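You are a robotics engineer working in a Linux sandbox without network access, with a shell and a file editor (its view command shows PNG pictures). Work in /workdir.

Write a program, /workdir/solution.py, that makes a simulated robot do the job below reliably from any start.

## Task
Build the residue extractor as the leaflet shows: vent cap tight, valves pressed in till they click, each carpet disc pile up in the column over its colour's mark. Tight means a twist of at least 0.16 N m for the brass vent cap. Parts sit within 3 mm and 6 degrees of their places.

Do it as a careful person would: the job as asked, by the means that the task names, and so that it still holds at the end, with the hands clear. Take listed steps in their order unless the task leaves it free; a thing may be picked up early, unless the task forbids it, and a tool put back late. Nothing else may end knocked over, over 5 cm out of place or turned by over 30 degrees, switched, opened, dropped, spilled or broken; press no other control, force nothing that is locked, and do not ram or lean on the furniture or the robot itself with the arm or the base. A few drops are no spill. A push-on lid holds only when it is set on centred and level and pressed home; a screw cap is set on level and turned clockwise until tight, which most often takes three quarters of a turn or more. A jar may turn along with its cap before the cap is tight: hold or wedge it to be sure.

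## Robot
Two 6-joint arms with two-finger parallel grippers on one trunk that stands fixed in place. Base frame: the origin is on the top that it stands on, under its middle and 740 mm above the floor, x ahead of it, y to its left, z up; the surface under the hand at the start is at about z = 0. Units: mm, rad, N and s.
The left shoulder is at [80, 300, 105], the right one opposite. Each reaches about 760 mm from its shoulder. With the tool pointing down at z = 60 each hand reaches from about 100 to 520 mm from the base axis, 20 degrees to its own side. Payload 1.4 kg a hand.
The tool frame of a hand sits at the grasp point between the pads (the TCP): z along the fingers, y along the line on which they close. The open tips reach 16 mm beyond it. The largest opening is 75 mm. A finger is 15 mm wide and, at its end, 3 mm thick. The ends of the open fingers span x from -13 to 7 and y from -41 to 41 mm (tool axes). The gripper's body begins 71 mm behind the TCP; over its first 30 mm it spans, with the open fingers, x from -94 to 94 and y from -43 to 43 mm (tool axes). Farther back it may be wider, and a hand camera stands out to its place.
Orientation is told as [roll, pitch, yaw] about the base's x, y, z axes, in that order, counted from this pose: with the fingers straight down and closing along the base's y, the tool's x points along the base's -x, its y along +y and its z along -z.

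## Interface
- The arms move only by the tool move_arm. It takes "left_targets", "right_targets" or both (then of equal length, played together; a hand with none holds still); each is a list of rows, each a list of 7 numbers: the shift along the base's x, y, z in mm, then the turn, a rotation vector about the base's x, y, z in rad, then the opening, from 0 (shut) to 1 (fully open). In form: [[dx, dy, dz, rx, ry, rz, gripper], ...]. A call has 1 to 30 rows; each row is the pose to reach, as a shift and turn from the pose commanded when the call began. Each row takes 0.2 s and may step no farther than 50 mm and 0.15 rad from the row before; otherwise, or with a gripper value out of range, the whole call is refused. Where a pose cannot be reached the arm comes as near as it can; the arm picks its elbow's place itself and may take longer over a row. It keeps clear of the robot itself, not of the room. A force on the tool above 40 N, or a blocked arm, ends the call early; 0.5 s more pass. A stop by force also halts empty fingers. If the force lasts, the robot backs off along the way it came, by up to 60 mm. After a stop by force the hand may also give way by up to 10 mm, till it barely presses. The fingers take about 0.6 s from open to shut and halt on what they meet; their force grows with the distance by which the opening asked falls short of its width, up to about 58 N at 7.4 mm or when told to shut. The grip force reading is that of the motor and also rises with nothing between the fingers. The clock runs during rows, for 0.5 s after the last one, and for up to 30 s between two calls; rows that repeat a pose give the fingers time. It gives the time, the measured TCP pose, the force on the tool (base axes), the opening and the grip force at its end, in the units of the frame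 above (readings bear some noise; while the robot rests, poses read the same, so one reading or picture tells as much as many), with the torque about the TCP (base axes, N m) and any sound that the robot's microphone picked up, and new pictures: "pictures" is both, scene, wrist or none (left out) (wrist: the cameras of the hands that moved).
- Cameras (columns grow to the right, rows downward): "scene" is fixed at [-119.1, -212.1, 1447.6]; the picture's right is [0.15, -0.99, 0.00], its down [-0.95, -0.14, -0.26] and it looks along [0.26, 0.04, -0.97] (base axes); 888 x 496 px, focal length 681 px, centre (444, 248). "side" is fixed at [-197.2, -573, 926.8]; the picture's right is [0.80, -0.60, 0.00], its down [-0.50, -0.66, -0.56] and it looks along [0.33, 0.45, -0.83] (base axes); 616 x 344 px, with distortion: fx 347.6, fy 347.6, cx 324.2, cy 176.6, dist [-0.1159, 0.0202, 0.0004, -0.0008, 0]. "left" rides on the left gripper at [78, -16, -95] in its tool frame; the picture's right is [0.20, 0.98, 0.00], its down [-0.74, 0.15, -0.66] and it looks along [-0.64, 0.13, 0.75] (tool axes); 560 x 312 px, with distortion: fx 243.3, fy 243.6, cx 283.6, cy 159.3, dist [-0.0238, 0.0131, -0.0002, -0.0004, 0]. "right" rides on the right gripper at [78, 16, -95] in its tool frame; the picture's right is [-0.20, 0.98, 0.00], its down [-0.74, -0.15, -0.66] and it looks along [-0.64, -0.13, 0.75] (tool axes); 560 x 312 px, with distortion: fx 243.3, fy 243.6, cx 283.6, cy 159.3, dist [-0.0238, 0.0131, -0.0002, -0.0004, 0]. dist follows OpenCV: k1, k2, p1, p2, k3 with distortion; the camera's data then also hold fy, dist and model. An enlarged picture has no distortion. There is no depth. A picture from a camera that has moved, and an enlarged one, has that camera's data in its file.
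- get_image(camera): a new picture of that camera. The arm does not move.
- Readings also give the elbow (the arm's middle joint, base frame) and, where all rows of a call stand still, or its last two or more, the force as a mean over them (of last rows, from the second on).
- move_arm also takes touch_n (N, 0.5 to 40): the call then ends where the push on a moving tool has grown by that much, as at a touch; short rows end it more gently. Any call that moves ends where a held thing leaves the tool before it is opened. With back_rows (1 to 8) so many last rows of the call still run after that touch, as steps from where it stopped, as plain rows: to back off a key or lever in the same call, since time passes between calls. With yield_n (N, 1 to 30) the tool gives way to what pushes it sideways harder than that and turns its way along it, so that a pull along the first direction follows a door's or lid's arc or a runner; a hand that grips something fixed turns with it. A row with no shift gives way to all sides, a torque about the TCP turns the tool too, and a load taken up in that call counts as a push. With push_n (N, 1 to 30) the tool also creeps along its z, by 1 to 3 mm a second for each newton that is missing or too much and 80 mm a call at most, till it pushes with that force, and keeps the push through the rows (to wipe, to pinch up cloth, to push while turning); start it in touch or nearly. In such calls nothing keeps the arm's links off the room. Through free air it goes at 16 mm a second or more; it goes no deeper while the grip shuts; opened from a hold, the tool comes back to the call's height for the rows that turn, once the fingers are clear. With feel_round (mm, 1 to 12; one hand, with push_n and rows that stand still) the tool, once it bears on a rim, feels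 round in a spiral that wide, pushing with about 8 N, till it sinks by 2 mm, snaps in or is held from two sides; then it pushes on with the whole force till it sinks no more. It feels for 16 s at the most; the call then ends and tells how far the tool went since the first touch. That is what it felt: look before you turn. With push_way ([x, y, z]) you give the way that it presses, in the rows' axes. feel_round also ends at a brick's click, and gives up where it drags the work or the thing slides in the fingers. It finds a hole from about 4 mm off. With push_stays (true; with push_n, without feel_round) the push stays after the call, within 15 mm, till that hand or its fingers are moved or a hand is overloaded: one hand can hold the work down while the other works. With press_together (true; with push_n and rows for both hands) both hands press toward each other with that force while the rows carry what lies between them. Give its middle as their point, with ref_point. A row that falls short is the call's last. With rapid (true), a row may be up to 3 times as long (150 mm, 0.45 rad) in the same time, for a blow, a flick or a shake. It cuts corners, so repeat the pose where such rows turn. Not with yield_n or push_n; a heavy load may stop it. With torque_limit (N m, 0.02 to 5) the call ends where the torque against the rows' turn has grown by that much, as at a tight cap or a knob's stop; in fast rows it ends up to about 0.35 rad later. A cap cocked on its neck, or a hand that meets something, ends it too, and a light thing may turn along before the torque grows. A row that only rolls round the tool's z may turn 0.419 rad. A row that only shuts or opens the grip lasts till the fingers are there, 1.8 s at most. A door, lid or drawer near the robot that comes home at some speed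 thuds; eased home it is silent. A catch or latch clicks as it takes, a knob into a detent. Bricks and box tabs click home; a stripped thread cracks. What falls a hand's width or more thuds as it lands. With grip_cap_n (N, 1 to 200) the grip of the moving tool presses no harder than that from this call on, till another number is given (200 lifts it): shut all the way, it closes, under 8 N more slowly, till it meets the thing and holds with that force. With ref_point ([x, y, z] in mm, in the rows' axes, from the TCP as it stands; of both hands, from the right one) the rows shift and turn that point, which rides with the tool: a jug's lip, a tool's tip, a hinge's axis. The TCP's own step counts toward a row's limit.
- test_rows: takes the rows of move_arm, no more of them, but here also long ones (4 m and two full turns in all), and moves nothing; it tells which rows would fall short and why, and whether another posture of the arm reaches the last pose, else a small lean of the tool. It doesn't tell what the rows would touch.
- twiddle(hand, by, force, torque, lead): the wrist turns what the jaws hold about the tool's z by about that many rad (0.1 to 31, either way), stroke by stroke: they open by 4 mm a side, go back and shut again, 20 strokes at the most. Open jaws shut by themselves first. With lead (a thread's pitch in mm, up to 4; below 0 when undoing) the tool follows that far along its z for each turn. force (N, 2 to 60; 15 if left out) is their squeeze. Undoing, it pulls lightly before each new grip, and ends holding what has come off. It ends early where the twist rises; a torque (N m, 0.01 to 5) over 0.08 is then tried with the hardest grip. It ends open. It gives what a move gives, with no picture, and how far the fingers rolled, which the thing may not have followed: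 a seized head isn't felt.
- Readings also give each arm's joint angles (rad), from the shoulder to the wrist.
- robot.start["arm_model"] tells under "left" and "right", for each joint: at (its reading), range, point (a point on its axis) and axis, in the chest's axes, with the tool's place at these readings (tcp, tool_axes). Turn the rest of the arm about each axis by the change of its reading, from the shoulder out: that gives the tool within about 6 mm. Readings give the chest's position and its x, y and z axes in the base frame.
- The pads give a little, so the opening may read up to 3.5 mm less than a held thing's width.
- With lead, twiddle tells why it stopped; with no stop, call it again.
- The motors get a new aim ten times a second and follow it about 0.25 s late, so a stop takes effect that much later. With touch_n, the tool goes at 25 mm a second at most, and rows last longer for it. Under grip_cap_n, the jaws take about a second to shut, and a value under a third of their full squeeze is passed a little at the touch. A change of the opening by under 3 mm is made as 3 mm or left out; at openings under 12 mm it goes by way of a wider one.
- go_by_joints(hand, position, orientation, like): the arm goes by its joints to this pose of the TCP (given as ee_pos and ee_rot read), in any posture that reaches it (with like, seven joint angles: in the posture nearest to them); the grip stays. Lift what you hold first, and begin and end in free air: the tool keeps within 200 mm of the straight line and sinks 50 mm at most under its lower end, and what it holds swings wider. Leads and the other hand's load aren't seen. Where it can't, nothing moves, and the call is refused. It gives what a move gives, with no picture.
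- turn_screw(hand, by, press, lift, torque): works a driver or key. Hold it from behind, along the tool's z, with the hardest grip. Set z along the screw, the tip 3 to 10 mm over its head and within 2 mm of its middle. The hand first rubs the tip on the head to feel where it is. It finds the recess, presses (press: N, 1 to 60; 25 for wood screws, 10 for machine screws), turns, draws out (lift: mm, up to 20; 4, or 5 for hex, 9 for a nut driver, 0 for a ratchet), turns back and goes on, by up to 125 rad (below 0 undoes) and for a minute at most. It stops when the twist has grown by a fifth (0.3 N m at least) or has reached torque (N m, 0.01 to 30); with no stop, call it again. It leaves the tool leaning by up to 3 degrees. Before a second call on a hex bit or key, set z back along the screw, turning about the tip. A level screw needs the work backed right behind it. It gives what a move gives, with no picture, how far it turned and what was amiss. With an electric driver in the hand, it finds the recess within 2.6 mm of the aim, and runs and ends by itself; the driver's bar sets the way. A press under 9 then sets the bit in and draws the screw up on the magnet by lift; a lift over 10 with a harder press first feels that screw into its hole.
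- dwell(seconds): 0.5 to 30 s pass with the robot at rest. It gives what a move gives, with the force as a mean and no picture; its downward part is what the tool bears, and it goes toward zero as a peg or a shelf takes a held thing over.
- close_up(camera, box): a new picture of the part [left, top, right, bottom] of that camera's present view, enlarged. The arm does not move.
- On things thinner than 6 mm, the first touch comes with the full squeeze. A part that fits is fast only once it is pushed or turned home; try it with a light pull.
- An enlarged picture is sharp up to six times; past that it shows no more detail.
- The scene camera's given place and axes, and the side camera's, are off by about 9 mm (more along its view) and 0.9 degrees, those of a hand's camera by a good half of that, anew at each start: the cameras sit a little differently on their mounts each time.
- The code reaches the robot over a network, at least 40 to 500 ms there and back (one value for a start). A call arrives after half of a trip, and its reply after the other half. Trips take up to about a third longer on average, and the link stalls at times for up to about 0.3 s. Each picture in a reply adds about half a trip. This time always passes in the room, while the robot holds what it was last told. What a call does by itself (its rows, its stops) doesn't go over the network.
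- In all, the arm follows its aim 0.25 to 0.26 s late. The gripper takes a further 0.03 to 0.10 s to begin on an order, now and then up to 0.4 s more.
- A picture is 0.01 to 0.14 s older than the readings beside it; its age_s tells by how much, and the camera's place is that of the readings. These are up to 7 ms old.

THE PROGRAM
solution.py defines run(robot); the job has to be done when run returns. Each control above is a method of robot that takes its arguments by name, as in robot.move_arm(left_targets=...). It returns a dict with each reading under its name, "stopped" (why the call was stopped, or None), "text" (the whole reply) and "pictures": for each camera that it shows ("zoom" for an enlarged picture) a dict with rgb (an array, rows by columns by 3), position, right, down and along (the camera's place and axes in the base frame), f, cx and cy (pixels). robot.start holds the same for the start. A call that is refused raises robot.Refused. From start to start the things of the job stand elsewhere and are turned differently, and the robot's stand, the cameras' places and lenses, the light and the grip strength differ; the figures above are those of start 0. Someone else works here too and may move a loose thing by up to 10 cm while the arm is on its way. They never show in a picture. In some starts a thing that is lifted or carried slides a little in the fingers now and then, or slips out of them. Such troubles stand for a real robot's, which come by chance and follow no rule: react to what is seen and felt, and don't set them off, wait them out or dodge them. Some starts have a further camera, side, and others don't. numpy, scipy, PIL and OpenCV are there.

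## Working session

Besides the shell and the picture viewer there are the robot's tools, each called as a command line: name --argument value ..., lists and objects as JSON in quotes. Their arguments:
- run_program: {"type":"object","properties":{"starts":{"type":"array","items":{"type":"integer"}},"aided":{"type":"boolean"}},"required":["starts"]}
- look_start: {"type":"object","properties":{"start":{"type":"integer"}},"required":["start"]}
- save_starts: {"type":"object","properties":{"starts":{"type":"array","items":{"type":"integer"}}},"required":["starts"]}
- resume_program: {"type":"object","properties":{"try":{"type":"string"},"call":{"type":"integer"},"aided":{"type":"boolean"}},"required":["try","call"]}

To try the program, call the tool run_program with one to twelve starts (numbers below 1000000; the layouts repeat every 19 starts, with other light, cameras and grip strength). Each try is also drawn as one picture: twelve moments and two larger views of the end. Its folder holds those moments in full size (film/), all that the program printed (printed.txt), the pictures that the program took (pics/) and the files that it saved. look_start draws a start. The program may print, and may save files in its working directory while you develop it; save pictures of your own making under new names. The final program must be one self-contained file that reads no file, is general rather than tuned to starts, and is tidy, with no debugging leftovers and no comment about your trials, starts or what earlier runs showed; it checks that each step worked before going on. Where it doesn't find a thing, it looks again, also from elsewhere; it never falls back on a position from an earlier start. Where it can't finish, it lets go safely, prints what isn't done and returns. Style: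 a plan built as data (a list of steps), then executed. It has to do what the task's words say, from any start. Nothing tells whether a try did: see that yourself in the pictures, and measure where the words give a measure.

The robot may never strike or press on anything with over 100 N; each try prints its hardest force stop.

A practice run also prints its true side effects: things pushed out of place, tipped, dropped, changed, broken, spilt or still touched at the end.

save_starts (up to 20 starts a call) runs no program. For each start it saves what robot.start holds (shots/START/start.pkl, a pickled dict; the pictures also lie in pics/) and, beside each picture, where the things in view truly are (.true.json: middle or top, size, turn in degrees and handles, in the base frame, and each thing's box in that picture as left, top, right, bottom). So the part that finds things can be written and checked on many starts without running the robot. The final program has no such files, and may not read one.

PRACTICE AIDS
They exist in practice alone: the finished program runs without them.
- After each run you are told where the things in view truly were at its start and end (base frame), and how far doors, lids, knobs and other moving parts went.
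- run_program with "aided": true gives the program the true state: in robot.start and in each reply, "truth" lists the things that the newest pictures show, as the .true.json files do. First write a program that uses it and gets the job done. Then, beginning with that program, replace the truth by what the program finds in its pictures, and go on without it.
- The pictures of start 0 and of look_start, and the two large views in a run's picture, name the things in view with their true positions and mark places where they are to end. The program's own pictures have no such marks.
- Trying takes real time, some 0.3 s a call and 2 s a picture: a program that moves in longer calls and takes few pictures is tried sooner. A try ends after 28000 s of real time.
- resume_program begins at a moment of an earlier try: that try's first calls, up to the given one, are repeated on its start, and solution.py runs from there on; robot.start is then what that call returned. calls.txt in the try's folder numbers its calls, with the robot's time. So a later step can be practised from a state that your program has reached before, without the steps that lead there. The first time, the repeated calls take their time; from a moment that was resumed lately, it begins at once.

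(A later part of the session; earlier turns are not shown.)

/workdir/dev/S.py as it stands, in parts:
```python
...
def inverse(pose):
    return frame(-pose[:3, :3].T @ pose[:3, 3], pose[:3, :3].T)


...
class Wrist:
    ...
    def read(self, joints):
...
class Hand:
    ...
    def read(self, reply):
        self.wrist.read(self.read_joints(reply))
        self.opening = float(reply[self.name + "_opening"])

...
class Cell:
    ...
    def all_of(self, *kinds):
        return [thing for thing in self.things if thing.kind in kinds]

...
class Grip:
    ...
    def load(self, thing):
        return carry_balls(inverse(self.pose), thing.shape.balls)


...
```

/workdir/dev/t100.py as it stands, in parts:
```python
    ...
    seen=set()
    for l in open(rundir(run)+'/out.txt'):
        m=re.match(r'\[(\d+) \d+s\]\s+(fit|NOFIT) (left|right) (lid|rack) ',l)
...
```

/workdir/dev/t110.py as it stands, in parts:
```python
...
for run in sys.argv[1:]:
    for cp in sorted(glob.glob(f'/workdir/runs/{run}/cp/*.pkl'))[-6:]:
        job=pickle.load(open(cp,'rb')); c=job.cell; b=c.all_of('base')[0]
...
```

```bash
cd /workdir/src; cat p3_parts.py p14_plan.py
```

```text
# ------------------------------------------------------------------- parts
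# A part's frame lies in the middle of its underside, z up as it is installed.

STATIONS, PITCH = (-60, -20, 20, 60), 40
SLAB, DECK = 7.9, 16.2
TANK_RIM = 88.0
STUB = (140.0, 0.0, 92.7)
RACK_FLOOR, RACK_RIM = 3.7, 25.7
LID_LIP, LID_PLATE, LID_RIDGE, PORT_TOP = 7.9, 13.9, 28.2, 41.0
VALVE_SPIGOT, VALVE_TOP = 11.0, 34.0
CUP_FLOOR, CUP_RIM = 58.1, 67.0

TINTS = {"blue": (0.58, 0.66, 1), "yellow": (1, 0.81, 0.38), "red": (1, 0.48, 0.46), "green": (0.75, 1, 0.71),
         "teal": (0.4, 0.98, 1), "tan": (1, 0.86, 0.65), "orange": (1, 0.46, 0.2), "grey": (1, 1, 1)}
PILES = ("blue", "yellow", "red", "green")
NEUTRAL = ("white", "grey", "dark")


def base_shape():
    shape = Shape().block((-104, 165), (-67.5, 43.3), (0, DECK))
    shape.block((96.2, 158), (-19.4, 19.4), (DECK, 50.5)).box((105, 150), (-38, -19), (DECK, 57.3))
    shape.frame_of_box((-96, 96), (-37, 37), (DECK, TANK_RIM))
    shape.rectangle((-90, 90), (-31, 31), TANK_RIM)
    for sign in (-1, 1):
        shape.box((-96, 96), (31 * sign, 37 * sign), (DECK, TANK_RIM), opaque=False)
        shape.box((90 * sign, 96 * sign), (-37, 37), (DECK, TANK_RIM), opaque=False)
    for x in STATIONS:
        shape.rectangle((x - 13.1, x + 13.1), (-62.1, -43.9), DECK)
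        shape.flat_patch(tuple(TINTS) + NEUTRAL, (x - 9, x + 9), (-59, -48), DECK)
    shape.flat_patch(("dark", "grey"), (85, 160), (-64, -46), DECK)
    return shape.turned((6.6, 50.5), (6.6, 81.3), (3.8, 81.3), (3.8, STUB[2]), at=STUB[:2])


def rack_shape():
    shape = Shape().block((-88.9, 88.9), (-29.8, 29.8), (0, RACK_FLOOR))
    shape.block((-2.8, 2.8), (-13.4, 13.4), (RACK_FLOOR, 62))
    for x in STATIONS:
        shape.turned((14.7, RACK_FLOOR), (14.7, RACK_RIM), at=(x, 0))
        shape.rings((14.7, RACK_FLOOR), (14.3, RACK_RIM), (11.4, RACK_RIM), at=(x, 0))
    return shape.flat_patch(("orange", "red"), (-82, 82), (-24, 24), RACK_FLOOR)


def lid_shape():
    shape = Shape().block((-95.9, 95.9), (-36.9, 36.9), (LID_LIP, LID_PLATE))
    shape.block((-83.4, 83.4), (-13.8, 13.8), (LID_PLATE, LID_RIDGE))
    shape.box((-89, 89), (-30, 30), (0, LID_LIP)).rectangle((-89, 89), (-30, 30), 0)
    for x in STATIONS:
        shape.turned((7.8, LID_RIDGE), (7.8, PORT_TOP), at=(x, 0))
        shape.rings((7.8, LID_RIDGE), (7.7, PORT_TOP - 0.3), (5.3, PORT_TOP), at=(x, 0))
    return shape.flat_patch(("white",), (-90, 90), (-31, 31), LID_PLATE)


def valve_shape():
    shape = Shape().turned((3.9, 1.5), (3.9, VALVE_SPIGOT), (9.4, VALVE_SPIGOT), (9.5, VALVE_TOP))
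    shape.round_patch(("teal",), (9.5, 15), (9.5, 22), (9.5, 29))
    shape.round_patch(("teal",), (7, VALVE_TOP), facing=1).round_patch(("teal",), (7, VALVE_SPIGOT), facing=-1)
    return shape.rings((2.6, 0), (9.4, VALVE_SPIGOT), (9.6, 19), (9.5, VALVE_TOP), (4.9, VALVE_TOP))


def column_shape():
    shape = Shape().turned((3.4, 1), (3.4, 13), (9.5, 19), (9.5, 47.4), (14.4, 54.6), (14.4, CUP_RIM))
    shape.round_patch(("tan",), (9.5, 26), (9.5, 33)).round_patch(NEUTRAL, (14.4, 59), (14.4, 63))
    shape.round_patch(("white", "grey"), (12.8, CUP_RIM), facing=1)
    return shape.rings((3, 0), (9.5, 21.3), (9.5, 37.5), (14.4, CUP_FLOOR), (14.4, CUP_RIM), (11.2, CUP_RIM))


def vial_shape():
    shape = Shape().turned((11, 0), (11, 36.4), opaque=False).turned((11, 36.4), (11, 47.5))
    shape.turned((11, 47.5), (11, 56), opaque=False)
    shape.round_patch(NEUTRAL, (11, 12), (11, 24), (11, 42)).round_patch(NEUTRAL, (4, 56), (8, 56), facing=1)
    return shape.rings((11, 0), (11, 36.4), (11, 47.5), (11, 56))


def disc_shape():
    shape = Shape(0.65).turned((10.5, 0), (10.5, 3), (9.7, 3), (9.7, 12)).box((-6, 6), (-6, 6), (12, 13), opaque=False)
    shape.round_patch(PILES, (3, 12), (6.5, 12), facing=1)
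    shape.round_patch(PILES + ("tan", "dark"), (9.7, 6), (9.7, 9.5))
    shape.round_patch(("tan",), (3, 0), (7, 0), facing=-1)
    return shape.rings((9.7, 3)).rim(10.5, 0, -1).rim(10.5, 3, 1).rim(9.4, 12, 1)


def cap_shape():
    shape = Shape().turned((13.7, 0), (13.6, 16.6))
    brass = ("yellow", "tan", "orange")
    shape.round_patch(brass, (6, 16.6), (11, 16.6), facing=1).round_patch(brass, (13.7, 4), (13.7, 10))
    shape.round_patch(brass, (9, 0), (12, 0), facing=-1)
    return shape.rings((13.7, 0), (13.7, 12.9), (13.5, 16.6), (10.5, 0), (5, 0))


def plate_shape():
    shape = Shape().block((-102.6, 102.6), (-50.2, 50.2), (0, SLAB))
    for at in itertools.product((-81, -27, 27, 81), (-28.2, 28.2)):
        shape.turned((8.8, SLAB), (8.8, 20.9), at=at).rings((8.8, 20.9), (4.4, 20.9), at=at)
    return shape.flat_patch(("dark",), (-95, 95), (-12, 12), SLAB)


def strip_shape():
    shape = Shape().block((-102.6, 102.6), (-22.4, 22.4), (0, SLAB))
    for x in (-81, -27, 27, 81):
        shape.turned((7.9, SLAB), (7.9, 16.5), at=(x, 0)).rings((7.9, 16.5), at=(x, 0))
    return shape.flat_patch(("dark", "grey"), (-96, 96), (-17, 17), SLAB)


def leaflet_shape():
    """A board that leans back from its lower edge, with all that may be behind it."""
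    board, shape = turn(1, -np.pi / 3), Shape()
    for corners in ([(300, 214), (0, 214), (0, -214), (300, -214)], [(96, 203), (96, -203)], [(7, 0), (272, 0)],
                    [(184, 203), (184, -203)], [(11, -17), (11, -184), (80, -184), (80, -17), (11, -17)]):
        shape.line(*carry(board, [(v, u, 0) for v, u in corners]))
    shape.flat_patch(("white", "grey", "tan"), (15, 85), (150, 195), 0, board)
    shape.flat_patch(("dark",), (14, 34), (-178, -150), 0, board)
    return shape.bulk([(x, y, z) for x, z in ((1, 0), (153, 264), (165, 264), (165, 0)) for y in (-215, 215)])


def foot_shape():
    shape = Shape().box((-35, 35), (-100, 100), (0, 2)).line((35, -92, 1), (35, 92, 1))
    for sign in (-1, 1):
        shape.line((-28, 100 * sign, 1), (27, 100 * sign, 1))
    for at in itertools.product((-20, 20), (-90, -50, 50, 90)):
        shape.rings((2.8, 2), at=at)
    return shape


SHAPES = {"base": base_shape(), "rack": rack_shape(), "lid": lid_shape(), "valve": valve_shape(),
          "column": column_shape(), "vial": vial_shape(), "disc": disc_shape(), "cap": cap_shape(),
          "plate": plate_shape(), "strip": strip_shape(), "leaflet": leaflet_shape(),
          "foot": foot_shape()}
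# ------------------------------------------------------------------- the job

MOST_TROUBLES, MOST_TRIES = 40, 12


@dataclass(frozen=True)
class Step:
    """A skill of the fitter, to be used on a seat till it is filled or, for fastening, fast."""
    title: str
    skill: object
    seat: Seat

    def is_done(self, fitter):
        return self.seat in (fitter.filled if self.skill is Fitter.install else fitter.fastened)


def make_plan(marks):
    """The leaflet's steps in their order, for the colours that are marked at the stations."""
    cap = Seat("cap", None, STUB, 9, (5, 13))
    rack = Seat("rack", None, (0, 0, TANK_RIM), TANK_RIM - DECK + 1, (70, 74.5))
    vials = [Seat("vial", rack, (x, 0, RACK_RIM), 15, (19, 24)) for x in STATIONS]
    lid = Seat("lid", None, (0, 0, TANK_RIM), LID_LIP + 1, (5, 10))
    valves = [Seat("valve", lid, (x, 0, PORT_TOP), VALVE_SPIGOT, (1.5, 13), snaps=True) for x in STATIONS]
    columns = [Seat("column", valve, (0, 0, VALVE_TOP), 13, (11.5, 16.5)) for valve in valves]
    discs = [Seat("disc", column, (0, 0, CUP_RIM), 3.5, (5.5, 12), pile=mark) for column, mark in zip(columns, marks)]
    plan = [Step("set the vent cap on", Fitter.install, cap), Step("screw the vent cap tight", Fitter.screw_tight, cap),
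            Step("put the rack into the tank", Fitter.install, rack)]
    plan += [Step(f"put vial {n} into the rack", Fitter.install, vial) for n, vial in enumerate(vials, 1)]
    plan += [Step("put the lid on", Fitter.install, lid)]
    for n, valve in enumerate(valves, 1):
        plan += [Step(f"set valve {n} into its port", Fitter.install, valve),
                 Step(f"press valve {n} in till it clicks", Fitter.press_home, valve)]
    plan += [Step(f"put column {n} into its valve", Fitter.install, column) for n, column in enumerate(columns, 1)]
    return plan + [Step(f"put the {disc.pile} disc into its column", Fitter.install, disc) for disc in discs]


class Job:
    """Works through the plan, and after any trouble tidies up, looks again and goes on."""

    def __init__(self, robot):
        self.cell = Cell(robot)
        self.scout = Scout(self.cell)
        self.fitter = Fitter(self.scout)
        self.plan, self.tries, self.troubles, self.untidy = [], {}, 0, 0

    def open_steps(self):
        return [step for step in self.plan if not step.is_done(self.fitter)]

    def advance(self):
        """Does the next thing that is due, and tells whether there is any sense in going on."""
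        if self.untidy:
            self.fitter.porter.recover(self.untidy - 1)
            self.untidy = 0
        if not self.plan:
            self.scout.survey()
            self.plan = make_plan(self.scout.read_marks())
        self.fitter.audit()
        if self.scout.unsettled:
            self.scout.complete()
        step = next(iter(self.open_steps()), None)
        self.tries[step] = self.tries.get(step, 0) + 1
        if step is None or self.tries[step] > MOST_TRIES:
            return False
        step.skill(self.fitter, step.seat)
        return True

    def work(self):
        while self.troubles < MOST_TROUBLES:
            try:
                if not self.advance():
                    break
            except Trouble as trouble:
                print("Trouble:", trouble)
                self.troubles, self.untidy = self.troubles + 1, self.untidy + 1

    def finish(self):
        """Empties the hands, parks the arms and says what is left undone."""
        for failures in range(5):
            with suppress(Trouble):
                self.fitter.porter.recover(failures)
                break
        left = [step.title for step in self.open_steps()] if self.plan else ["the whole job"]
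        print("Not done: " + "; ".join(left) if left else "The extractor is built.")


def run(robot):
    job = Job(robot)
    try:
        job.work()
    finally:
        job.finish()
```

```bash
cd /workdir/dev; cat > t111.py <<'E'
from d2 import *
import sys,glob,re
for run in sorted(sum([glob.glob(f'/workdir/runs/{p}*') for p in sys.argv[1:]],[])):
    cps=sorted(glob.glob(f'{run}/cp/*.pkl'))
    if not cps: continue
    try: job=pickle.load(open(cps[-1],'rb'))
    except Exception as e: print(run,e); continue
    c=job.cell; b=c.all_of('base')[0]
    print(run[14:],cps[-1][-8:])
    for kind in ('lid','valve','column','disc'):
        out=[]
        for seat,t in job.fitter.filled.items():
            if t.kind==kind:
                L=S.inverse(b.pose)@t.pose; p=(L@[0,0,{'valve':17,'column':33.5,'disc':6,'lid':20}[kind],1])[:3]
                x=p[0]-(0 if kind=='lid' else min(S.STATIONS,key=lambda s:abs(s-p[0])))
                out.append('(%4.1f,%4.1f | %4.1f,%4.1f)'%(x,p[1],*np.degrees(L[:2,2])))
        print('  %-7s'%kind,*out)
    print('   pushes',re.findall(r'pushed (\[.*?\]) ?(heard: snap)?',open(run+'/out.txt').read()).__repr__().replace("', 'heard: snap')","*").replace("('","").replace("', '')",""))
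E
python t111.py 026_ 029_ 2>&1 | cut -c1-260
```

```text
026_start247 2458.pkl
  lid     ( 0.4, 0.1 | -0.2, 0.0)
  valve   ( 0.2, 0.1 | -1.6, 0.8) ( 0.2, 0.5 | -0.8, 1.0) ( 0.3, 0.2 | -0.2, 0.0)
  column  (-1.1, 1.0 | -0.9, 0.8) (-0.2, 1.4 |  0.7, 1.0)
  disc   
   pushes [[-0.22 -0.97 -9.5 ]*, [-0.72  0.59 -8.84]*, [-0.91  1.35 -8.75]*]
026_start248 2113.pkl
  lid     ( 0.1, 0.7 | -0.2, 0.2)
  valve   ( 0.3, 0.7 | -1.0, 1.1) ( 0.8, 1.6 | -0.6,-0.4) ( 0.1, 1.3 | -0.9, 0.6) (-0.4, 1.5 | -0.5, 1.0)
  column  (-0.1, 1.5 | -0.5, 0.4) ( 0.5, 1.3 | -0.7, 0.5) (-0.2, 1.9 | -0.1,-0.1) (-0.6, 1.9 |  0.1, 0.1)
  disc    (-0.4, 1.4 | -0.3, 0.5) ( 0.3, 1.7 | -0.4, 0.8) ( 0.3, 2.1 | -0.7, 0.8) (-0.7, 2.2 |  0.7,-0.3)
   pushes [[-0.48 -0.68 -9.88]*, [ -1.26   0.19 -10.16]*, [ -0.9    0.61 -11.35]*, [-0.29 -0.09 -8.92]*]
026_start249 1883.pkl
  lid     (-0.2, 0.7 | -0.1,-0.2)
  valve   (-0.5, 0.5 | -0.3, 0.4) (-0.3, 0.9 |  0.7, 0.2) (-0.2, 1.0 |  0.2, 1.1) ( 0.1, 1.2 |  1.4, 1.4)
  column  (-0.6, 0.8 | -0.4,-0.0) ( 0.4, 1.7 |  0.0, 0.4) ( 0.3, 1.6 | -0.9, 1.7) ( 1.4, 2.0 |  0.4, 1.4)
  disc    (-1.2, 1.2 | -0.1,-1.0) ( 0.1, 1.7 |  0.5, 1.0) ( 0.1, 2.7 | -1.1, 0.8) ( 1.9, 3.0 |  1.4, 0.2)
   pushes [[ 0.44 -0.52 -9.99]*, [ -0.28  -0.43 -10.42]*, [-0.4   0.32 -9.  ]*, [ -0.79   1.07 -11.34]*]
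026_start250 2009.pkl
  lid     ( 0.1, 0.4 | -0.1, 0.2)
  valve   ( 0.2, 0.7 |  0.1, 0.2) (-0.2, 0.9 | -0.8, 0.7) (-0.1, 0.5 | -0.7, 0.0) (-0.4, 0.4 | -0.7, 0.4)
  column  (-0.3, 0.4 |  0.0,-0.8) (-0.4, 1.4 | -0.3, 0.5) (-0.2, 0.6 | -0.1, 0.1) (-0.6, 0.4 | -0.5,-0.0)
  disc    (-0.4, 1.8 | -0.8, 1.6) (-0.5, 0.9 | -1.0, 0.2) (-0.8, 0.5 | -1.1, 0.0)
   pushes [[ -0.51   0.64 -10.17]*, [ 0.38  0.3  -7.64], [-0.27  0.31 -5.41]*, [ -0.13   0.15 -11.31]*, [ -0.48  -0.78 -11.18]*]
026_start252 1694.pkl
  lid     ( 0.2,-0.1 | -0.0,-0.3)
  valve   ( 0.1, 0.1 | -1.4, 0.6) (-0.4, 0.4 | -0.9, 0.7) (-0.0, 0.2 | -0.5,-0.5) ( 0.3,-0.0 | -1.2,-0.1)
  column  (-1.0, 0.5 | -0.5, 0.6) (-0.7, 0.6 | -0.7, 0.6) (-0.6,-0.4 | -0.4, 0.1) (-0.3, 0.1 | -0.6,-0.2)
  disc    (-1.6, 1.1 |  0.3, 0.9) (-1.1, 1.0 | -0.9, 1.7) (-0.8,-0.1 | -0.3, 1.5) (-0.6, 0.5 |  0.1, 0.4)
   pushes [[ -0.71   0.28 -11.24]*, [ -0.22  -0.54 -12.16]*, [ -0.06   0.29 -10.84]*, [ -2.54   1.09 -11.22]*]
026_start253 1544.pkl
  lid     ( 0.4, 0.8 | -0.2,-0.5)
  valve   ( 0.3, 0.9 | -0.7, 1.4) ( 0.5, 0.7 | -0.4,-0.5) ( 0.3, 0.8 |  0.3,-0.8) ( 0.1, 0.9 | -0.3,-0.8)
  column  ( 0.5, 1.6 | -0.4,-0.1) ( 0.2, 0.8 | -0.0, 0.0) ( 0.5, 1.0 | -0.9,-1.3) ( 0.1, 0.8 | -0.2,-0.8)
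  disc    ( 0.5, 1.4 | -0.3,-0.4) ( 0.5, 1.3 | -0.8,-0.3) (-0.3, 0.2 | -0.7,-0.7) (-0.6, 0.9 |  0.2,-0.4)
   pushes [[ -1.06  -0.34 -10.45]*, [ 0.03 -0.54 -4.4 ], [-0.24 -0.15 -6.25]*, [ 0.41 -0.84 -5.01], [ 0.15  0.92 -5.66]*, [ -0.53   0.17 -10.08]*]
026_start254 2542.pkl
  lid     ( 0.0, 0.0 | -0.1,-0.5)
  valve   (-0.1, 0.5 |  0.3, 0.7) ( 0.2, 0.6 |  0.7, 0.1) (-0.0, 1.3 | -0.8, 1.6) (-0.1,-0.5 |  0.3, 0.1)
  column  ( 0.4, 1.0 |  0.1, 0.3) ( 0.3, 1.0 |  0.3, 0.1) ( 0.1, 2.9 |  0.4, 0.9) ( 0.1,-0.0 |  0.8,-0.0)
  disc    ( 1.1, 0.8 |  0.1, 0.5) ( 0.5, 1.3 | -0.4,-0.2)
   pushes [[ -0.48  -0.6  -10.13]*, [  0.19  -0.91 -10.71]*, [ -0.86   0.94 -10.51]*, [ -1.99   1.36 -12.41]*]
026_start255 2440.pkl
  lid     ( 0.6, 0.6 |  0.1,-0.2)
  valve   ( 0.5, 0.9 | -0.3, 0.4) (-0.3, 1.2 | -0.8, 0.7) ( 0.2, 1.1 |  0.1, 0.0)
  column  ( 0.2, 1.2 | -0.8, 0.8) (-0.9, 1.4 | -1.2, 1.0) ( 0.2, 1.2 | -0.3, 0.0)
  disc    (-0.6, 1.6 | -2.3, 1.8)
   pushes [[ -0.88   0.17 -11.19]*, [ -0.88   0.18 -11.19]*, [ 0.02 -0.26 -8.07], [ 0.03  0.21 -5.09]*]
029_start275 1452.pkl
  lid     (-0.0,-0.4 | -0.3, 0.1)
  valve   (-0.3, 0.1 | -0.2,-0.2) (-0.1,-0.1 | -0.6, 0.3) (-0.2,-0.4 | -0.6, 1.2) (-0.0,-0.5 | -1.0,-0.5)
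  column  (-0.1,-0.1 |  1.0, 0.5) (-0.7, 0.2 |  1.2,-0.0) (-0.7, 0.5 |  0.4,-0.5) (-0.5,-0.9 | -0.8,-1.0)
  disc    ( 0.7, 0.6 |  0.1, 1.5) ( 0.1, 0.9 |  1.1, 0.4) (-0.4, 0.2 |  0.6, 0.9) (-1.1,-1.3 | -1.0,-0.6)
   pushes [[-0.56  0.52 -9.69]*, [-0.77  1.09 -9.  ]*, [ -1.02   1.75 -10.82]*, [ -1.74   1.07 -10.28]*]
029_start277 2178.pkl
  lid     ( 0.8, 1.2 |  0.3,-0.0)
  valve   ( 0.5, 0.9 |  0.3, 0.1) ( 0.6, 1.5 | -0.4, 0.9) ( 1.1, 1.6 |  0.4, 1.4) ( 1.9, 1.9 |  3.0, 2.3)
  column  ( 0.5, 0.9 | -0.8, 0.2) ( 0.9, 1.9 | -0.7, 0.4) ( 1.9, 3.0 | -0.8, 2.1) ( 3.7, 3.6 |  0.8, 2.3)
  disc    ( 0.4, 1.4 | -0.3, 1.0) ( 0.8, 2.8 |  0.4, 0.3) ( 1.8, 4.1 |  1.2, 2.3) ( 4.2, 5.0 |  1.5, 2.5)
   pushes [[ -0.12   0.17 -10.79]*, [-0.67  0.58 -9.97]*, [-0.82  1.37 -9.4 ]*, [ 1.15 -4.22 -2.94]*]
```

```bash
cd /workdir/src; cat p8_planner.py p11_carry.py
```

```text
# ---------------------------------------------------------------- planning

class Room:
    """A convex outline on the table, within which there is known to be no wall."""

    def __init__(self):
        self.corners, self.walls = np.zeros((0, 2)), None

    def widen(self, places, radius=0.0):
        ways = np.array([(math.cos(angle), math.sin(angle)) for angle in np.arange(16) * np.pi / 8])
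        rims = np.asarray(places)[:, None, :2] + np.reshape(radius, (-1, 1, 1)) * ways
        hull = ConvexHull(np.vstack([self.corners, *rims]))
        self.corners, self.walls = hull.points[hull.vertices], hull.equations

    def clearance(self, balls):
        return 25.0 - (balls[:, :2] @ self.walls[:, :2].T + self.walls[:, 2] + balls[:, 3:]).max()


class Space:
    """What one arm has to keep clear of, with the other arm as it stands or in given postures."""

    def __init__(self, cell, hand, without=(), ceiling=0.0, postures=()):
        self.hand, self.side, self.ground, self.room = hand, hand.side, ceiling, cell.room
        self.solids = Solids.join([STAND] + [thing.solids for thing in cell.things
                                             if thing not in without and thing is not hand.load])
        other = cell.other(hand)
        self.other = np.vstack([arm_balls(other.side, joints, other.opening) for joints in postures or [other.joints]])

    def gaps(self, joints, opening, load=None, limit=25.0, floor=True):
        """How far the arm is from things, the floor, the robot's body, the other arm and the walls.
        A load is given as balls in the tool frame."""
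        frames = joint_frames(self.side, joints)
        fingers = carry_balls(frames[-1], finger_balls(round(opening)))
        palm, links = carry_balls(frames[-1], palm_balls(self.side)), link_balls(frames)
        groups = [fingers, palm, links[5:]] + ([] if load is None else [carry_balls(frames[-1], load)])
        things, balls = limit, np.vstack(groups)
        for group in groups:
            things = self.solids.clearance(group, things)
        low = balls if floor else np.vstack([palm, links[5:]])
        hand = np.vstack([fingers[::3] + [0, 0, 0, 6], palm])
        body = 7 + min(ball_gap(hand, np.vstack([KEEP_OUT, links[:6], self.other[:3]])), ball_gap(links[5:], KEEP_OUT))
        other = ball_gap(np.vstack([hand, links[4:]]), self.other[3:]) - 22
        return np.minimum(limit, [things, lowest_point(low) - self.ground, body, other,
                                  self.room.clearance(balls)])

    def clearance(self, joints, opening, load=None, limit=25.0, floor=True):
        return self.gaps(joints, opening, load, limit, floor).min() if joint_room(joints) > 0 else -math.inf

    def headroom(self, tool, opening, load=None, least=0.0):
        """The height, from the least on, to which the tool should rise straight to be well clear."""
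        best, most = least, -math.inf
        for rise in least + np.arange(0, 101, 10):
            joints = solve_joints(self.side, shifted(tool, UP * rise))
            if self.hand.room(joints) < 0.04:
                break
            gaps = self.gaps(joints, opening, load, 12.0)
            if gaps[2:].min() < 0.8 and rise > least or gaps[0] < min(most, 0.8) - 1:
                break
            if gaps[:2].min() > most + 1:
                best, most = rise, gaps[:2].min()
        return best

    def route(self, start, goal, opening, load=None):
        """Joint waypoints from start to goal, well clear of everything, or None."""
        if joint_room(goal) < 0:
            return None
        ends = [(tool_pose(self.side, joints)[:3, 3], self.gaps(joints, opening, load)) for joints in (start, goal)]
        tightest = min(0.0, joint_room(start))

        @lru_cache(maxsize=None)
        def is_clear(a, b, margin):
            for joints in spaced(a, b, (0.03, 0.035, 0.04, 0.06, 0.08, 0.15)):
                place = tool_pose(self.side, joints)[:3, 3]
                needs = np.min([gaps - 1.5 + 0.15 * norm(place - end) for end, gaps in ends], axis=0)
                if (joint_room(joints) < tightest
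                        or (self.gaps(joints, opening, load, margin) < np.minimum(needs, margin)).any()):
                    return False
            return True

        def raised(joints):
            yield joints
            for lift in (0.12, 0.25, 0.45, 0.7):
                yield joints - np.eye(6)[1] * lift
                yield np.clip(joints + lift * np.array([0, -1.2, 0.5, 0.2, 0, 0]), JOINT_LOW + 0.1, JOINT_HIGH - 0.1)

        routes = [[start, a, b, goal] for a in raised(start) for b in raised(goal)]
        routes += [[start, a, np.r_[a[0], FOLDED[1:]], np.r_[b[0], FOLDED[1:]], b, goal]
                   for _, a, b, _ in routes]
        routes.sort(key=lambda way: norm(np.diff(way, axis=0) * [1, 1, 1, 0.6, 0.6, 0.4], axis=1).sum())
        for margin in (24.0, 10.0, 4.0):
            for way in routes:
                legs = [(tuple(a), tuple(b)) for a, b in zip(way, way[1:]) if norm(b - a) > 1e-6]
                if all(is_clear(a, b, margin) for a, b in sorted(legs, key=lambda leg: math.dist(*leg))):
                    return [np.array(b) for _, b in legs]
        return None


FOLDED = np.array([0.0, -0.55, 2.15, 0.9, 0.0, 0.0])
PARKED, PARTS_HEIGHT = 0.6, 75.0


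def posture_cost(hand, joints):
    room = hand.room(joints)
    cost = (8 * np.maximum(0, 0.3 - room) ** 2 + 0.25 * joints[..., 4] ** 2 + 0.06 * joints[..., 5] ** 2
            + 2 * np.maximum(0, 0.9 - joints[..., 2]) ** 2)
    return np.where(room > 0.06, cost, math.inf)


VIEWPOINTS = np.array([
    turn(2, bearing) @ turn(1, math.radians(dip)) @ turn(0, roll) @ frame((-distance, 0, 0))
    @ frame(axes=[[0, 0, 1], [-1, 0, 0], [0, -1, 0]]) @ turn(0, -0.22)
    for bearing in np.arange(0, 6.28, 0.35) for dip in (23, 35, 48, 61, 74, 87)
    for roll in np.arange(0, 6.28, 0.524) for distance in (250, 320, 400, 500)])


def vantages(hand, point):
    """Joint angles from which a hand's camera sees a point past the fingers, its places, and costs."""
    tools = shifted(VIEWPOINTS, point) @ inverse(hand.camera.local)
    joints, sights = solve_joints(hand.side, tools), VIEWPOINTS[:, :3, 3]
    costs = (posture_cost(hand, joints) + hand.wariness(tools) + 0.15 * np.abs(joints - hand.joints).max(1)
             + norm(sights, axis=1) / 400)
    costs[tools[:, 2, 3] < PARTS_HEIGHT + 40] = math.inf
    return joints, point + sights, np.nan_to_num(costs, nan=math.inf, posinf=math.inf)


def from_above(joints, ways):
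    """A preference for vantages that look down steeply."""
    return 4 * np.maximum(0, 0.86 - ways[:, 2])
# ------------------------------------------------------ planning grips and carries

@dataclass(frozen=True)
class Hold:
    """A place on an upright axis of a part where the pads can bear, and how the tool may lean there."""
    width: float
    span: tuple
    heights: tuple
    leans: range
    depths: tuple = (12.5, 9.0)
    spins: tuple = (0,)
    aside: float = 0.0
    cost: float = 0.0


HOLDS = {
    "cap": [Hold(27.4, (0, 15), (10,), range(-144, 150, 8)), Hold(27.4, (0, 15), (5,), range(112, 250, 8))],
    "vial": [Hold(22, (0, 56), (50, 45), range(-136, 140, 8)),
             Hold(22, (0, 56), (30, 12), range(-136, 140, 16), (9.0,), cost=1.0)],
    "valve": [Hold(19, (11, 34), (27, 23), range(-136, 140, 8)),
              Hold(19, (11, 34), (31, 15), range(-136, 140, 16), (9.0,), cost=1.5)],
    "column": [Hold(28.8, (54.6, CUP_RIM), (60.5,), range(-136, 140, 8)),
               Hold(19, (19, 47), (38, 26), range(-136, 140, 16), (9.0,), cost=1.5)],
    "disc": [Hold(19.5, (0, 13), (10, 7), range(-144, 150, 8), (13.5, 11.5)),
             Hold(20.9, (0, 13), (4.5, 2.5), range(112, 250, 8), (13.5, 11.5))],
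    "rack": [Hold(5.6, (30, 61.7), (53,), range(-32, 48, 8), (9.0,), spins=(90,)),
             Hold(26.8, (30, 61.7), (53,), range(-32, 48, 8), (9.0,), cost=0.6)],
    "lid": [Hold(27.6, (LID_PLATE, LID_RIDGE), (22.5, 24.5), range(-32, 48, 8), (12.5, 10.5)),
            Hold(15.6, (LID_RIDGE, PORT_TOP), (36.5,), range(-56, 60, 8), (12.5,), (45, 90, 135, 225, 270, 315), 20, 2.0)],
}
STEADY_TILTS = {"valve": (90,), "column": (82,), "vial": (0, 90), "disc": (0, 90), "cap": (0, 90)}
TRIP_COST, MOST_TRIPS, LIFT = 1.5, 3, 30.0


@dataclass
class Grip:
    """The tool's pose in the frame of the part that it holds, and the point between the pads."""
    pose: np.ndarray
    width: float
    point: tuple = (0, 0, 0)
    cost: float = 0.0

    @property
    def lean(self):
        return angle_between(self.pose[:3, 2], -UP)

    @property
    def lever(self):
        """How far the wrist is from the part's axis."""
        return norm(carry(self.pose, np.negative(LINKS[5]) - LINKS[3])[:2])

    @property
    def tips(self):
        """How far the shut fingers, where they lie close to the part's axis, stay above its foot."""
        balls = carry_balls(self.pose, finger_balls(round(self.width)))
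        return lowest_point(balls[np.argsort(norm(balls[:, :2], axis=1))[:24]])

    def load(self, thing):
        return carry_balls(inverse(self.pose), thing.shape.balls)


def pad_contact(tool, hold):
    """The length of the held axis that lies on the pads, allowing for a miss."""
    x, _, z = carry(inverse(tool), np.outer(np.arange(*hold.span, 0.5), UP) + [hold.aside, 0, 0]).T
    return min(0.5 * np.sum((z + dz < FINGER_TIP) & (z + dz > -8) & (x + dx < FINGER_FRONT)
                            & (x + dx > np.maximum(finger_back(z + dz), -13)))
               for dx, dz in ((1.2, 0), (-1.2, 0), (0, 1.2)))


@lru_cache(maxsize=None)
def grips_of(kind):
    grips, solids = [], SHAPES[kind].solids
    for hold in HOLDS[kind]:
        for height, spin, lean, depth in itertools.product(hold.heights, hold.spins, hold.leans, hold.depths):
            point, pad = (hold.aside, 0, height), (max(-3, (FINGER_FRONT + finger_back(depth)) / 2), 0, depth)
            tool = (frame(point) @ turn(2, math.radians(spin)) @ turn(1, -math.radians(lean))
                    @ frame(axes=FINGERS_DOWN) @ inverse(frame(pad)))
            body = np.vstack([finger_balls(round(hold.width + 8)), palm_balls(1), palm_balls(-1)])
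            contact = pad_contact(tool, hold)
            if contact >= 3.5 and solids.clearance(carry_balls(tool, body)) > 1:
                grips.append(Grip(tool, hold.width, point, hold.cost + 0.08 * max(0, 12 - contact)))
    return grips


def equivalents(kind, pose):
    """The poses in which a part fills the same place; of a lying one, some have their y level."""
    if kind not in RESTING_TILTS:
        return pose @ np.array([turn(2, 0), turn(2, np.pi)])
    if abs(pose[2, 2]) < 0.97:
        pose = pose @ turn(2, math.atan2(pose[2, 1], pose[2, 0]))
    spins = range(0, 360, 15) if abs(pose[2, 2]) > 0.5 else (0, 15, 165, 180, 195, 345)
    return pose @ np.array([turn(2, math.radians(spin)) for spin in spins])


def turned_like(kind, pose, model):
    """Among the poses that fill the same place as a part's, the one turned most like a model."""
    if kind in RESTING_TILTS:
        return frame(pose[:3, 3], swing(model[:3, 2], pose[:3, 2]) @ model[:3, :3])
    return pose if pose[:3, 0] @ model[:3, 0] > 0 else pose @ turn(2, np.pi)


@dataclass
class Stance:
    """The tool at a part, the height from which it comes down, and the fingers' opening."""
    cost: float = math.inf
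    tool: np.ndarray = None
    part: np.ndarray = None
    rise: float = 0.0
    opening: float = 0.0

    @property
    def above(self):
        return shifted(self.tool, UP * self.rise)

    def raised(self, space, load=None):
        return replace(self, rise=space.headroom(self.tool, self.opening, load, self.rise))


class Berth:
    """The ways in which one arm can hold a part at a place, and come straight up off it.

    The place is a list of poses, any of which will do at its price. The cost
    of a grip is a lower bound until its stance has been worked out.
    """

    def __init__(self, space, grips, poses, prices=0.0, rise=LIFT, gaps=(8.0, 4.0), push=0.0):
        self.space, self.grips, self.poses, self.rise, self.gaps, self.push = space, grips, poses, rise, gaps, push
        self.tools = poses @ np.array([grip.pose for grip in grips])[:, None]
        joints, above = (solve_joints(space.side, shifted(self.tools, UP * height)) for height in (0, rise))
        self.rough = np.maximum(posture_cost(space.hand, joints), posture_cost(space.hand, above))
        self.rough += prices + space.hand.wariness(self.tools)
        tips = finger_balls(round(grips[-1].width + 2 * gaps[-1]))[:20] + [0, 0, 0, 0.8]
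        balls = np.vstack([tips, palm_balls(space.side) + [0, 0, 0, 2]])
        lowest = (self.tools[..., 2, :3] @ balls[:, :3].T - balls[:, 3]).min(-1) + self.tools[..., 2, 3]
        self.rough[(lowest < 0) | (np.abs(above - joints).max(-1) > 1.0)] = math.inf
        self.costs, self.stances = self.rough.min(1), {}

    def stance(self, index):
        if index not in self.stances:
            best = Stance()
            for pose in np.argsort(self.rough[index])[:40]:
                for rank, gap in enumerate(self.gaps):
                    cost = self.rough[index, pose] + 0.5 * rank
                    if cost < best.cost - 0.15:
                        stance = Stance(cost, self.tools[index, pose], self.poses[pose], self.rise,
                                        self.grips[index].width + 2 * gap)
                        stance.cost += 2.5 * self.is_cramped(stance) + 2.0 * self.is_screened(stance)
                        stance.cost += 3.0 * crowding(self.space, stance)
                        best = stance if stance.cost < best.cost else best
            self.stances[index], self.costs[index] = best, best.cost
        return self.stances[index]

    def is_screened(self, stance):
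        """Whether something stands between the hovering hand's camera and the part."""
        eye = carry(stance.above, self.space.hand.camera.local[:3, 3])
        return self.space.solids.hide(carry(stance.tool, [(0, 0, 6.0)]), eye)[0]

    def is_cramped(self, stance):
        """Whether the aim for the downward push would lie beyond a stop or in the robot's body."""
        if not self.push:
            return False
        joints = solve_joints(self.space.side, stance.tool)
        aim = joints + self.space.hand.bias(joints, -UP * self.push, carry(inverse(stance.tool), stance.part[:3, 3]))
        return joint_room(aim) < 0 or self.space.gaps(aim, stance.opening)[2] < 10

    def ban(self, index):
        self.stances[index], self.costs[index] = Stance(), math.inf


def crowding(space, stance, least=0.8):
    """From 0 with ample room around the way down to 1 with none; infinite if it is blocked."""
    path = solve_joints(space.side, np.array([shifted(stance.tool, UP * height)
                                              for height in (0, *spaced([0], [stance.rise], 12)[:, 0])]))
    if joint_room(path).min() < 0:
        return math.inf
    room = 9.0
    for joints in path:
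        room = space.clearance(joints, stance.opening, limit=room, floor=False)
        if room < least:
            return math.inf
    near_body = min(space.gaps(joints, stance.opening)[2] for joints in path[[0, -1]]) < 24
    return (1 - room / 9) ** 2 + (space.hand.objection(path[::-1], stance.opening) if near_body else 0.0)


def free_spots(cell, kind, count=10, away=()):
    """Places on the bare table, among the known things, at which a part can be set down."""
    solids = Solids.join([STAND] + [thing.solids for thing in cell.things if not thing.held])
    spots = SPOTS[norm(SPOTS - [280, 0, 0], axis=1) < 560]
    room = np.min([solids.heights(spots + UP * z).max(0).min(0) for z in (4, 40)], axis=0) - SHAPES[kind].radius
    known = ConvexHull([thing.centre[:2] for thing in cell.things]).equations
    outside = np.maximum(0, (spots[:, :2] @ known[:, :2].T + known[:, 2]).max(1))
    costs = np.abs(spots - [280, 0, 0]) @ [1 / 300, 1 / 250, 0] - np.minimum(room, 50) / 25 + outside / 40
    costs[(room < 10) | (outside > 90)] = math.inf
    for point in away:
        costs[norm(spots[:, :2] - point[:2], axis=1) < 90 + SHAPES[kind].radius] = math.inf
    found = []
    while len(found) < count and costs.min() < math.inf:
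        found.append(spots[np.argmin(costs)])
        costs[norm(spots - found[-1], axis=1) < 70] = math.inf
    return found


def shelves(cell, kind, away=()):
    """Where a part can be left on the table: how it rests, and poses and prices for letting go."""
    found = []
    for spot, tilt in itertools.product(free_spots(cell, kind, away=away), STEADY_TILTS.get(kind, (0,))):
        leans, risk = (0, -5, 5, -10, 10) if tilt else (0,), 0.6 if tilt and kind in ("disc", "cap", "vial") else 0.0
        for yaw in np.arange(8 if tilt else 1 if kind in RESTING_TILTS else 4) * np.pi / 4:
            poses = [equivalents(kind, shifted(resting(kind, tilt + lean, yaw), spot)) for lean in leans]
            found.append((poses[0], np.vstack(poses), np.repeat(np.abs(leans) / 12 + risk, len(poses[0]))))
    return found


@dataclass
class Trip:
    """One hand's trip with a part, which ends at its goal or, short of that, on the table."""
    hand: Hand
    thing: Thing
    grip: Grip
    take: Stance
    put: Stance
    final: bool


class Relay:
    """Finds how the hands get one of some like parts to a goal, if need be by way of the table.

    The goal makes berths of a space and the grips; without one, any free place will do.
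    """

    def __init__(self, cell, things, goal=None, away=()):
        self.cell, self.things, self.goal, self.away = cell, things, goal, away
        self.kind, self.grips = things[0].kind, grips_of(things[0].kind)
        self.spaces = [self.space(hand, things if len(things) == 1 else ()) for hand in cell.hands]
        self.takes = [[Berth(self.space(hand, [thing]), self.grips, equivalents(self.kind, thing.pose))
                       for thing in things] for hand in cell.hands]
        self.puts = [[goal(space, self.grips)] if goal else [] for space in self.spaces]

    def space(self, hand, without):
        return Space(self.cell, hand, without, postures=[self.cell.parking(self.cell.other(hand))])

    def first_trip(self):
        cost, trip = self.search() if self.goal else (math.inf, None)
        if cost > TRIP_COST + 3.5:
            for rests, poses, prices in shelves(self.cell, self.kind, self.away):
                for space, takes, puts in zip(self.spaces, self.takes, self.puts):
                    takes.append(Berth(space, self.grips, rests))
                    puts.append(Berth(space, self.grips, poses, prices, gaps=(6.0, 3.0)))
            cost, trip = self.search()
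        return trip

    def cheapest(self):
        """The cheapest legs by the costs known so far, each as hand, grip and two berths."""
        takes, puts = (np.array([[berth.costs for berth in row] for row in rows]) for rows in (self.takes, self.puts))
        sources, goals = len(self.things), 1 if self.goal else puts.shape[1]
        reached = np.r_[np.zeros(sources), np.full(takes.shape[1] - sources, math.inf)]
        trail = []
        for _ in range(MOST_TRIPS if self.goal else 1):
            held = reached[:, None] + takes
            total = held.min(1, keepdims=True) + puts + [grip.cost + TRIP_COST for grip in self.grips]
            reached = np.r_[np.full(sources, math.inf), total.min((0, 2))[goals:]]
            trail.append((held, total))
        del trail[1 + int(np.argmin([total[:, :goals].min() for _, total in trail])):]
        place = int(np.argmin(trail[-1][1].min((0, 2))[:goals]))
        cost, legs = trail[-1][1][:, place].min(), []
        for held, total in reversed(trail) if cost < math.inf else ():
            hand, grip = np.unravel_index(np.argmin(total[:, place]), total[:, place].shape)
            origin = int(np.argmin(held[hand, :, grip]))
            legs.insert(0, (hand, grip, self.takes[hand][origin], self.puts[hand][place]))
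            place = origin - sources + goals
        return cost, legs

    def search(self):
        """The cost of the best relay that holds up to a closer check, and its first trip."""
        best, detours = (math.inf, None), 0
        for _ in range(1500):
            bound, legs = self.cheapest() if self.puts[0] else (math.inf, [])
            cost = sum(TRIP_COST + self.grips[grip].cost + take.stance(grip).cost + put.stance(grip).cost
                       for _, grip, take, put in legs) if legs else math.inf
            best = min(best, (cost, legs), key=lambda item: item[0])
            if best[0] > bound + 0.3:
                continue
            if not best[1] or detours > 10:
                break
            side, index, take, put = best[1][0]
            trip = self.trip(side, index, take, put, bool(self.goal) and len(best[1]) == 1)
            blocked = self.blocked_berth(trip, take, put)
            if not blocked:
                return best[0], trip
            blocked.ban(index)
            best, detours = (math.inf, None), detours + 1
        return math.inf, None

    def trip(self, side, index, take, put, final):
        thing, grip = self.things[self.takes[side].index(take)], self.grips[index]
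        stances = [berth.stance(index).raised(take.space, grip.load(thing)) for berth in (take, put)]
        return Trip(self.cell.hands[side], thing, grip, *stances, final)

    def blocked_berth(self, trip, take, put):
        """The berth, if any, to which there is no path through the air."""
        hand, load = trip.hand, trip.grip.load(trip.thing)
        start, end = (solve_joints(hand.side, stance.above) for stance in (trip.take, trip.put))
        if self.space(hand, ()).route(hand.joints, start, max(hand.opening, trip.take.opening)) is None:
            return take
        return put if take.space.route(start, end, trip.grip.width, load) is None else None
```

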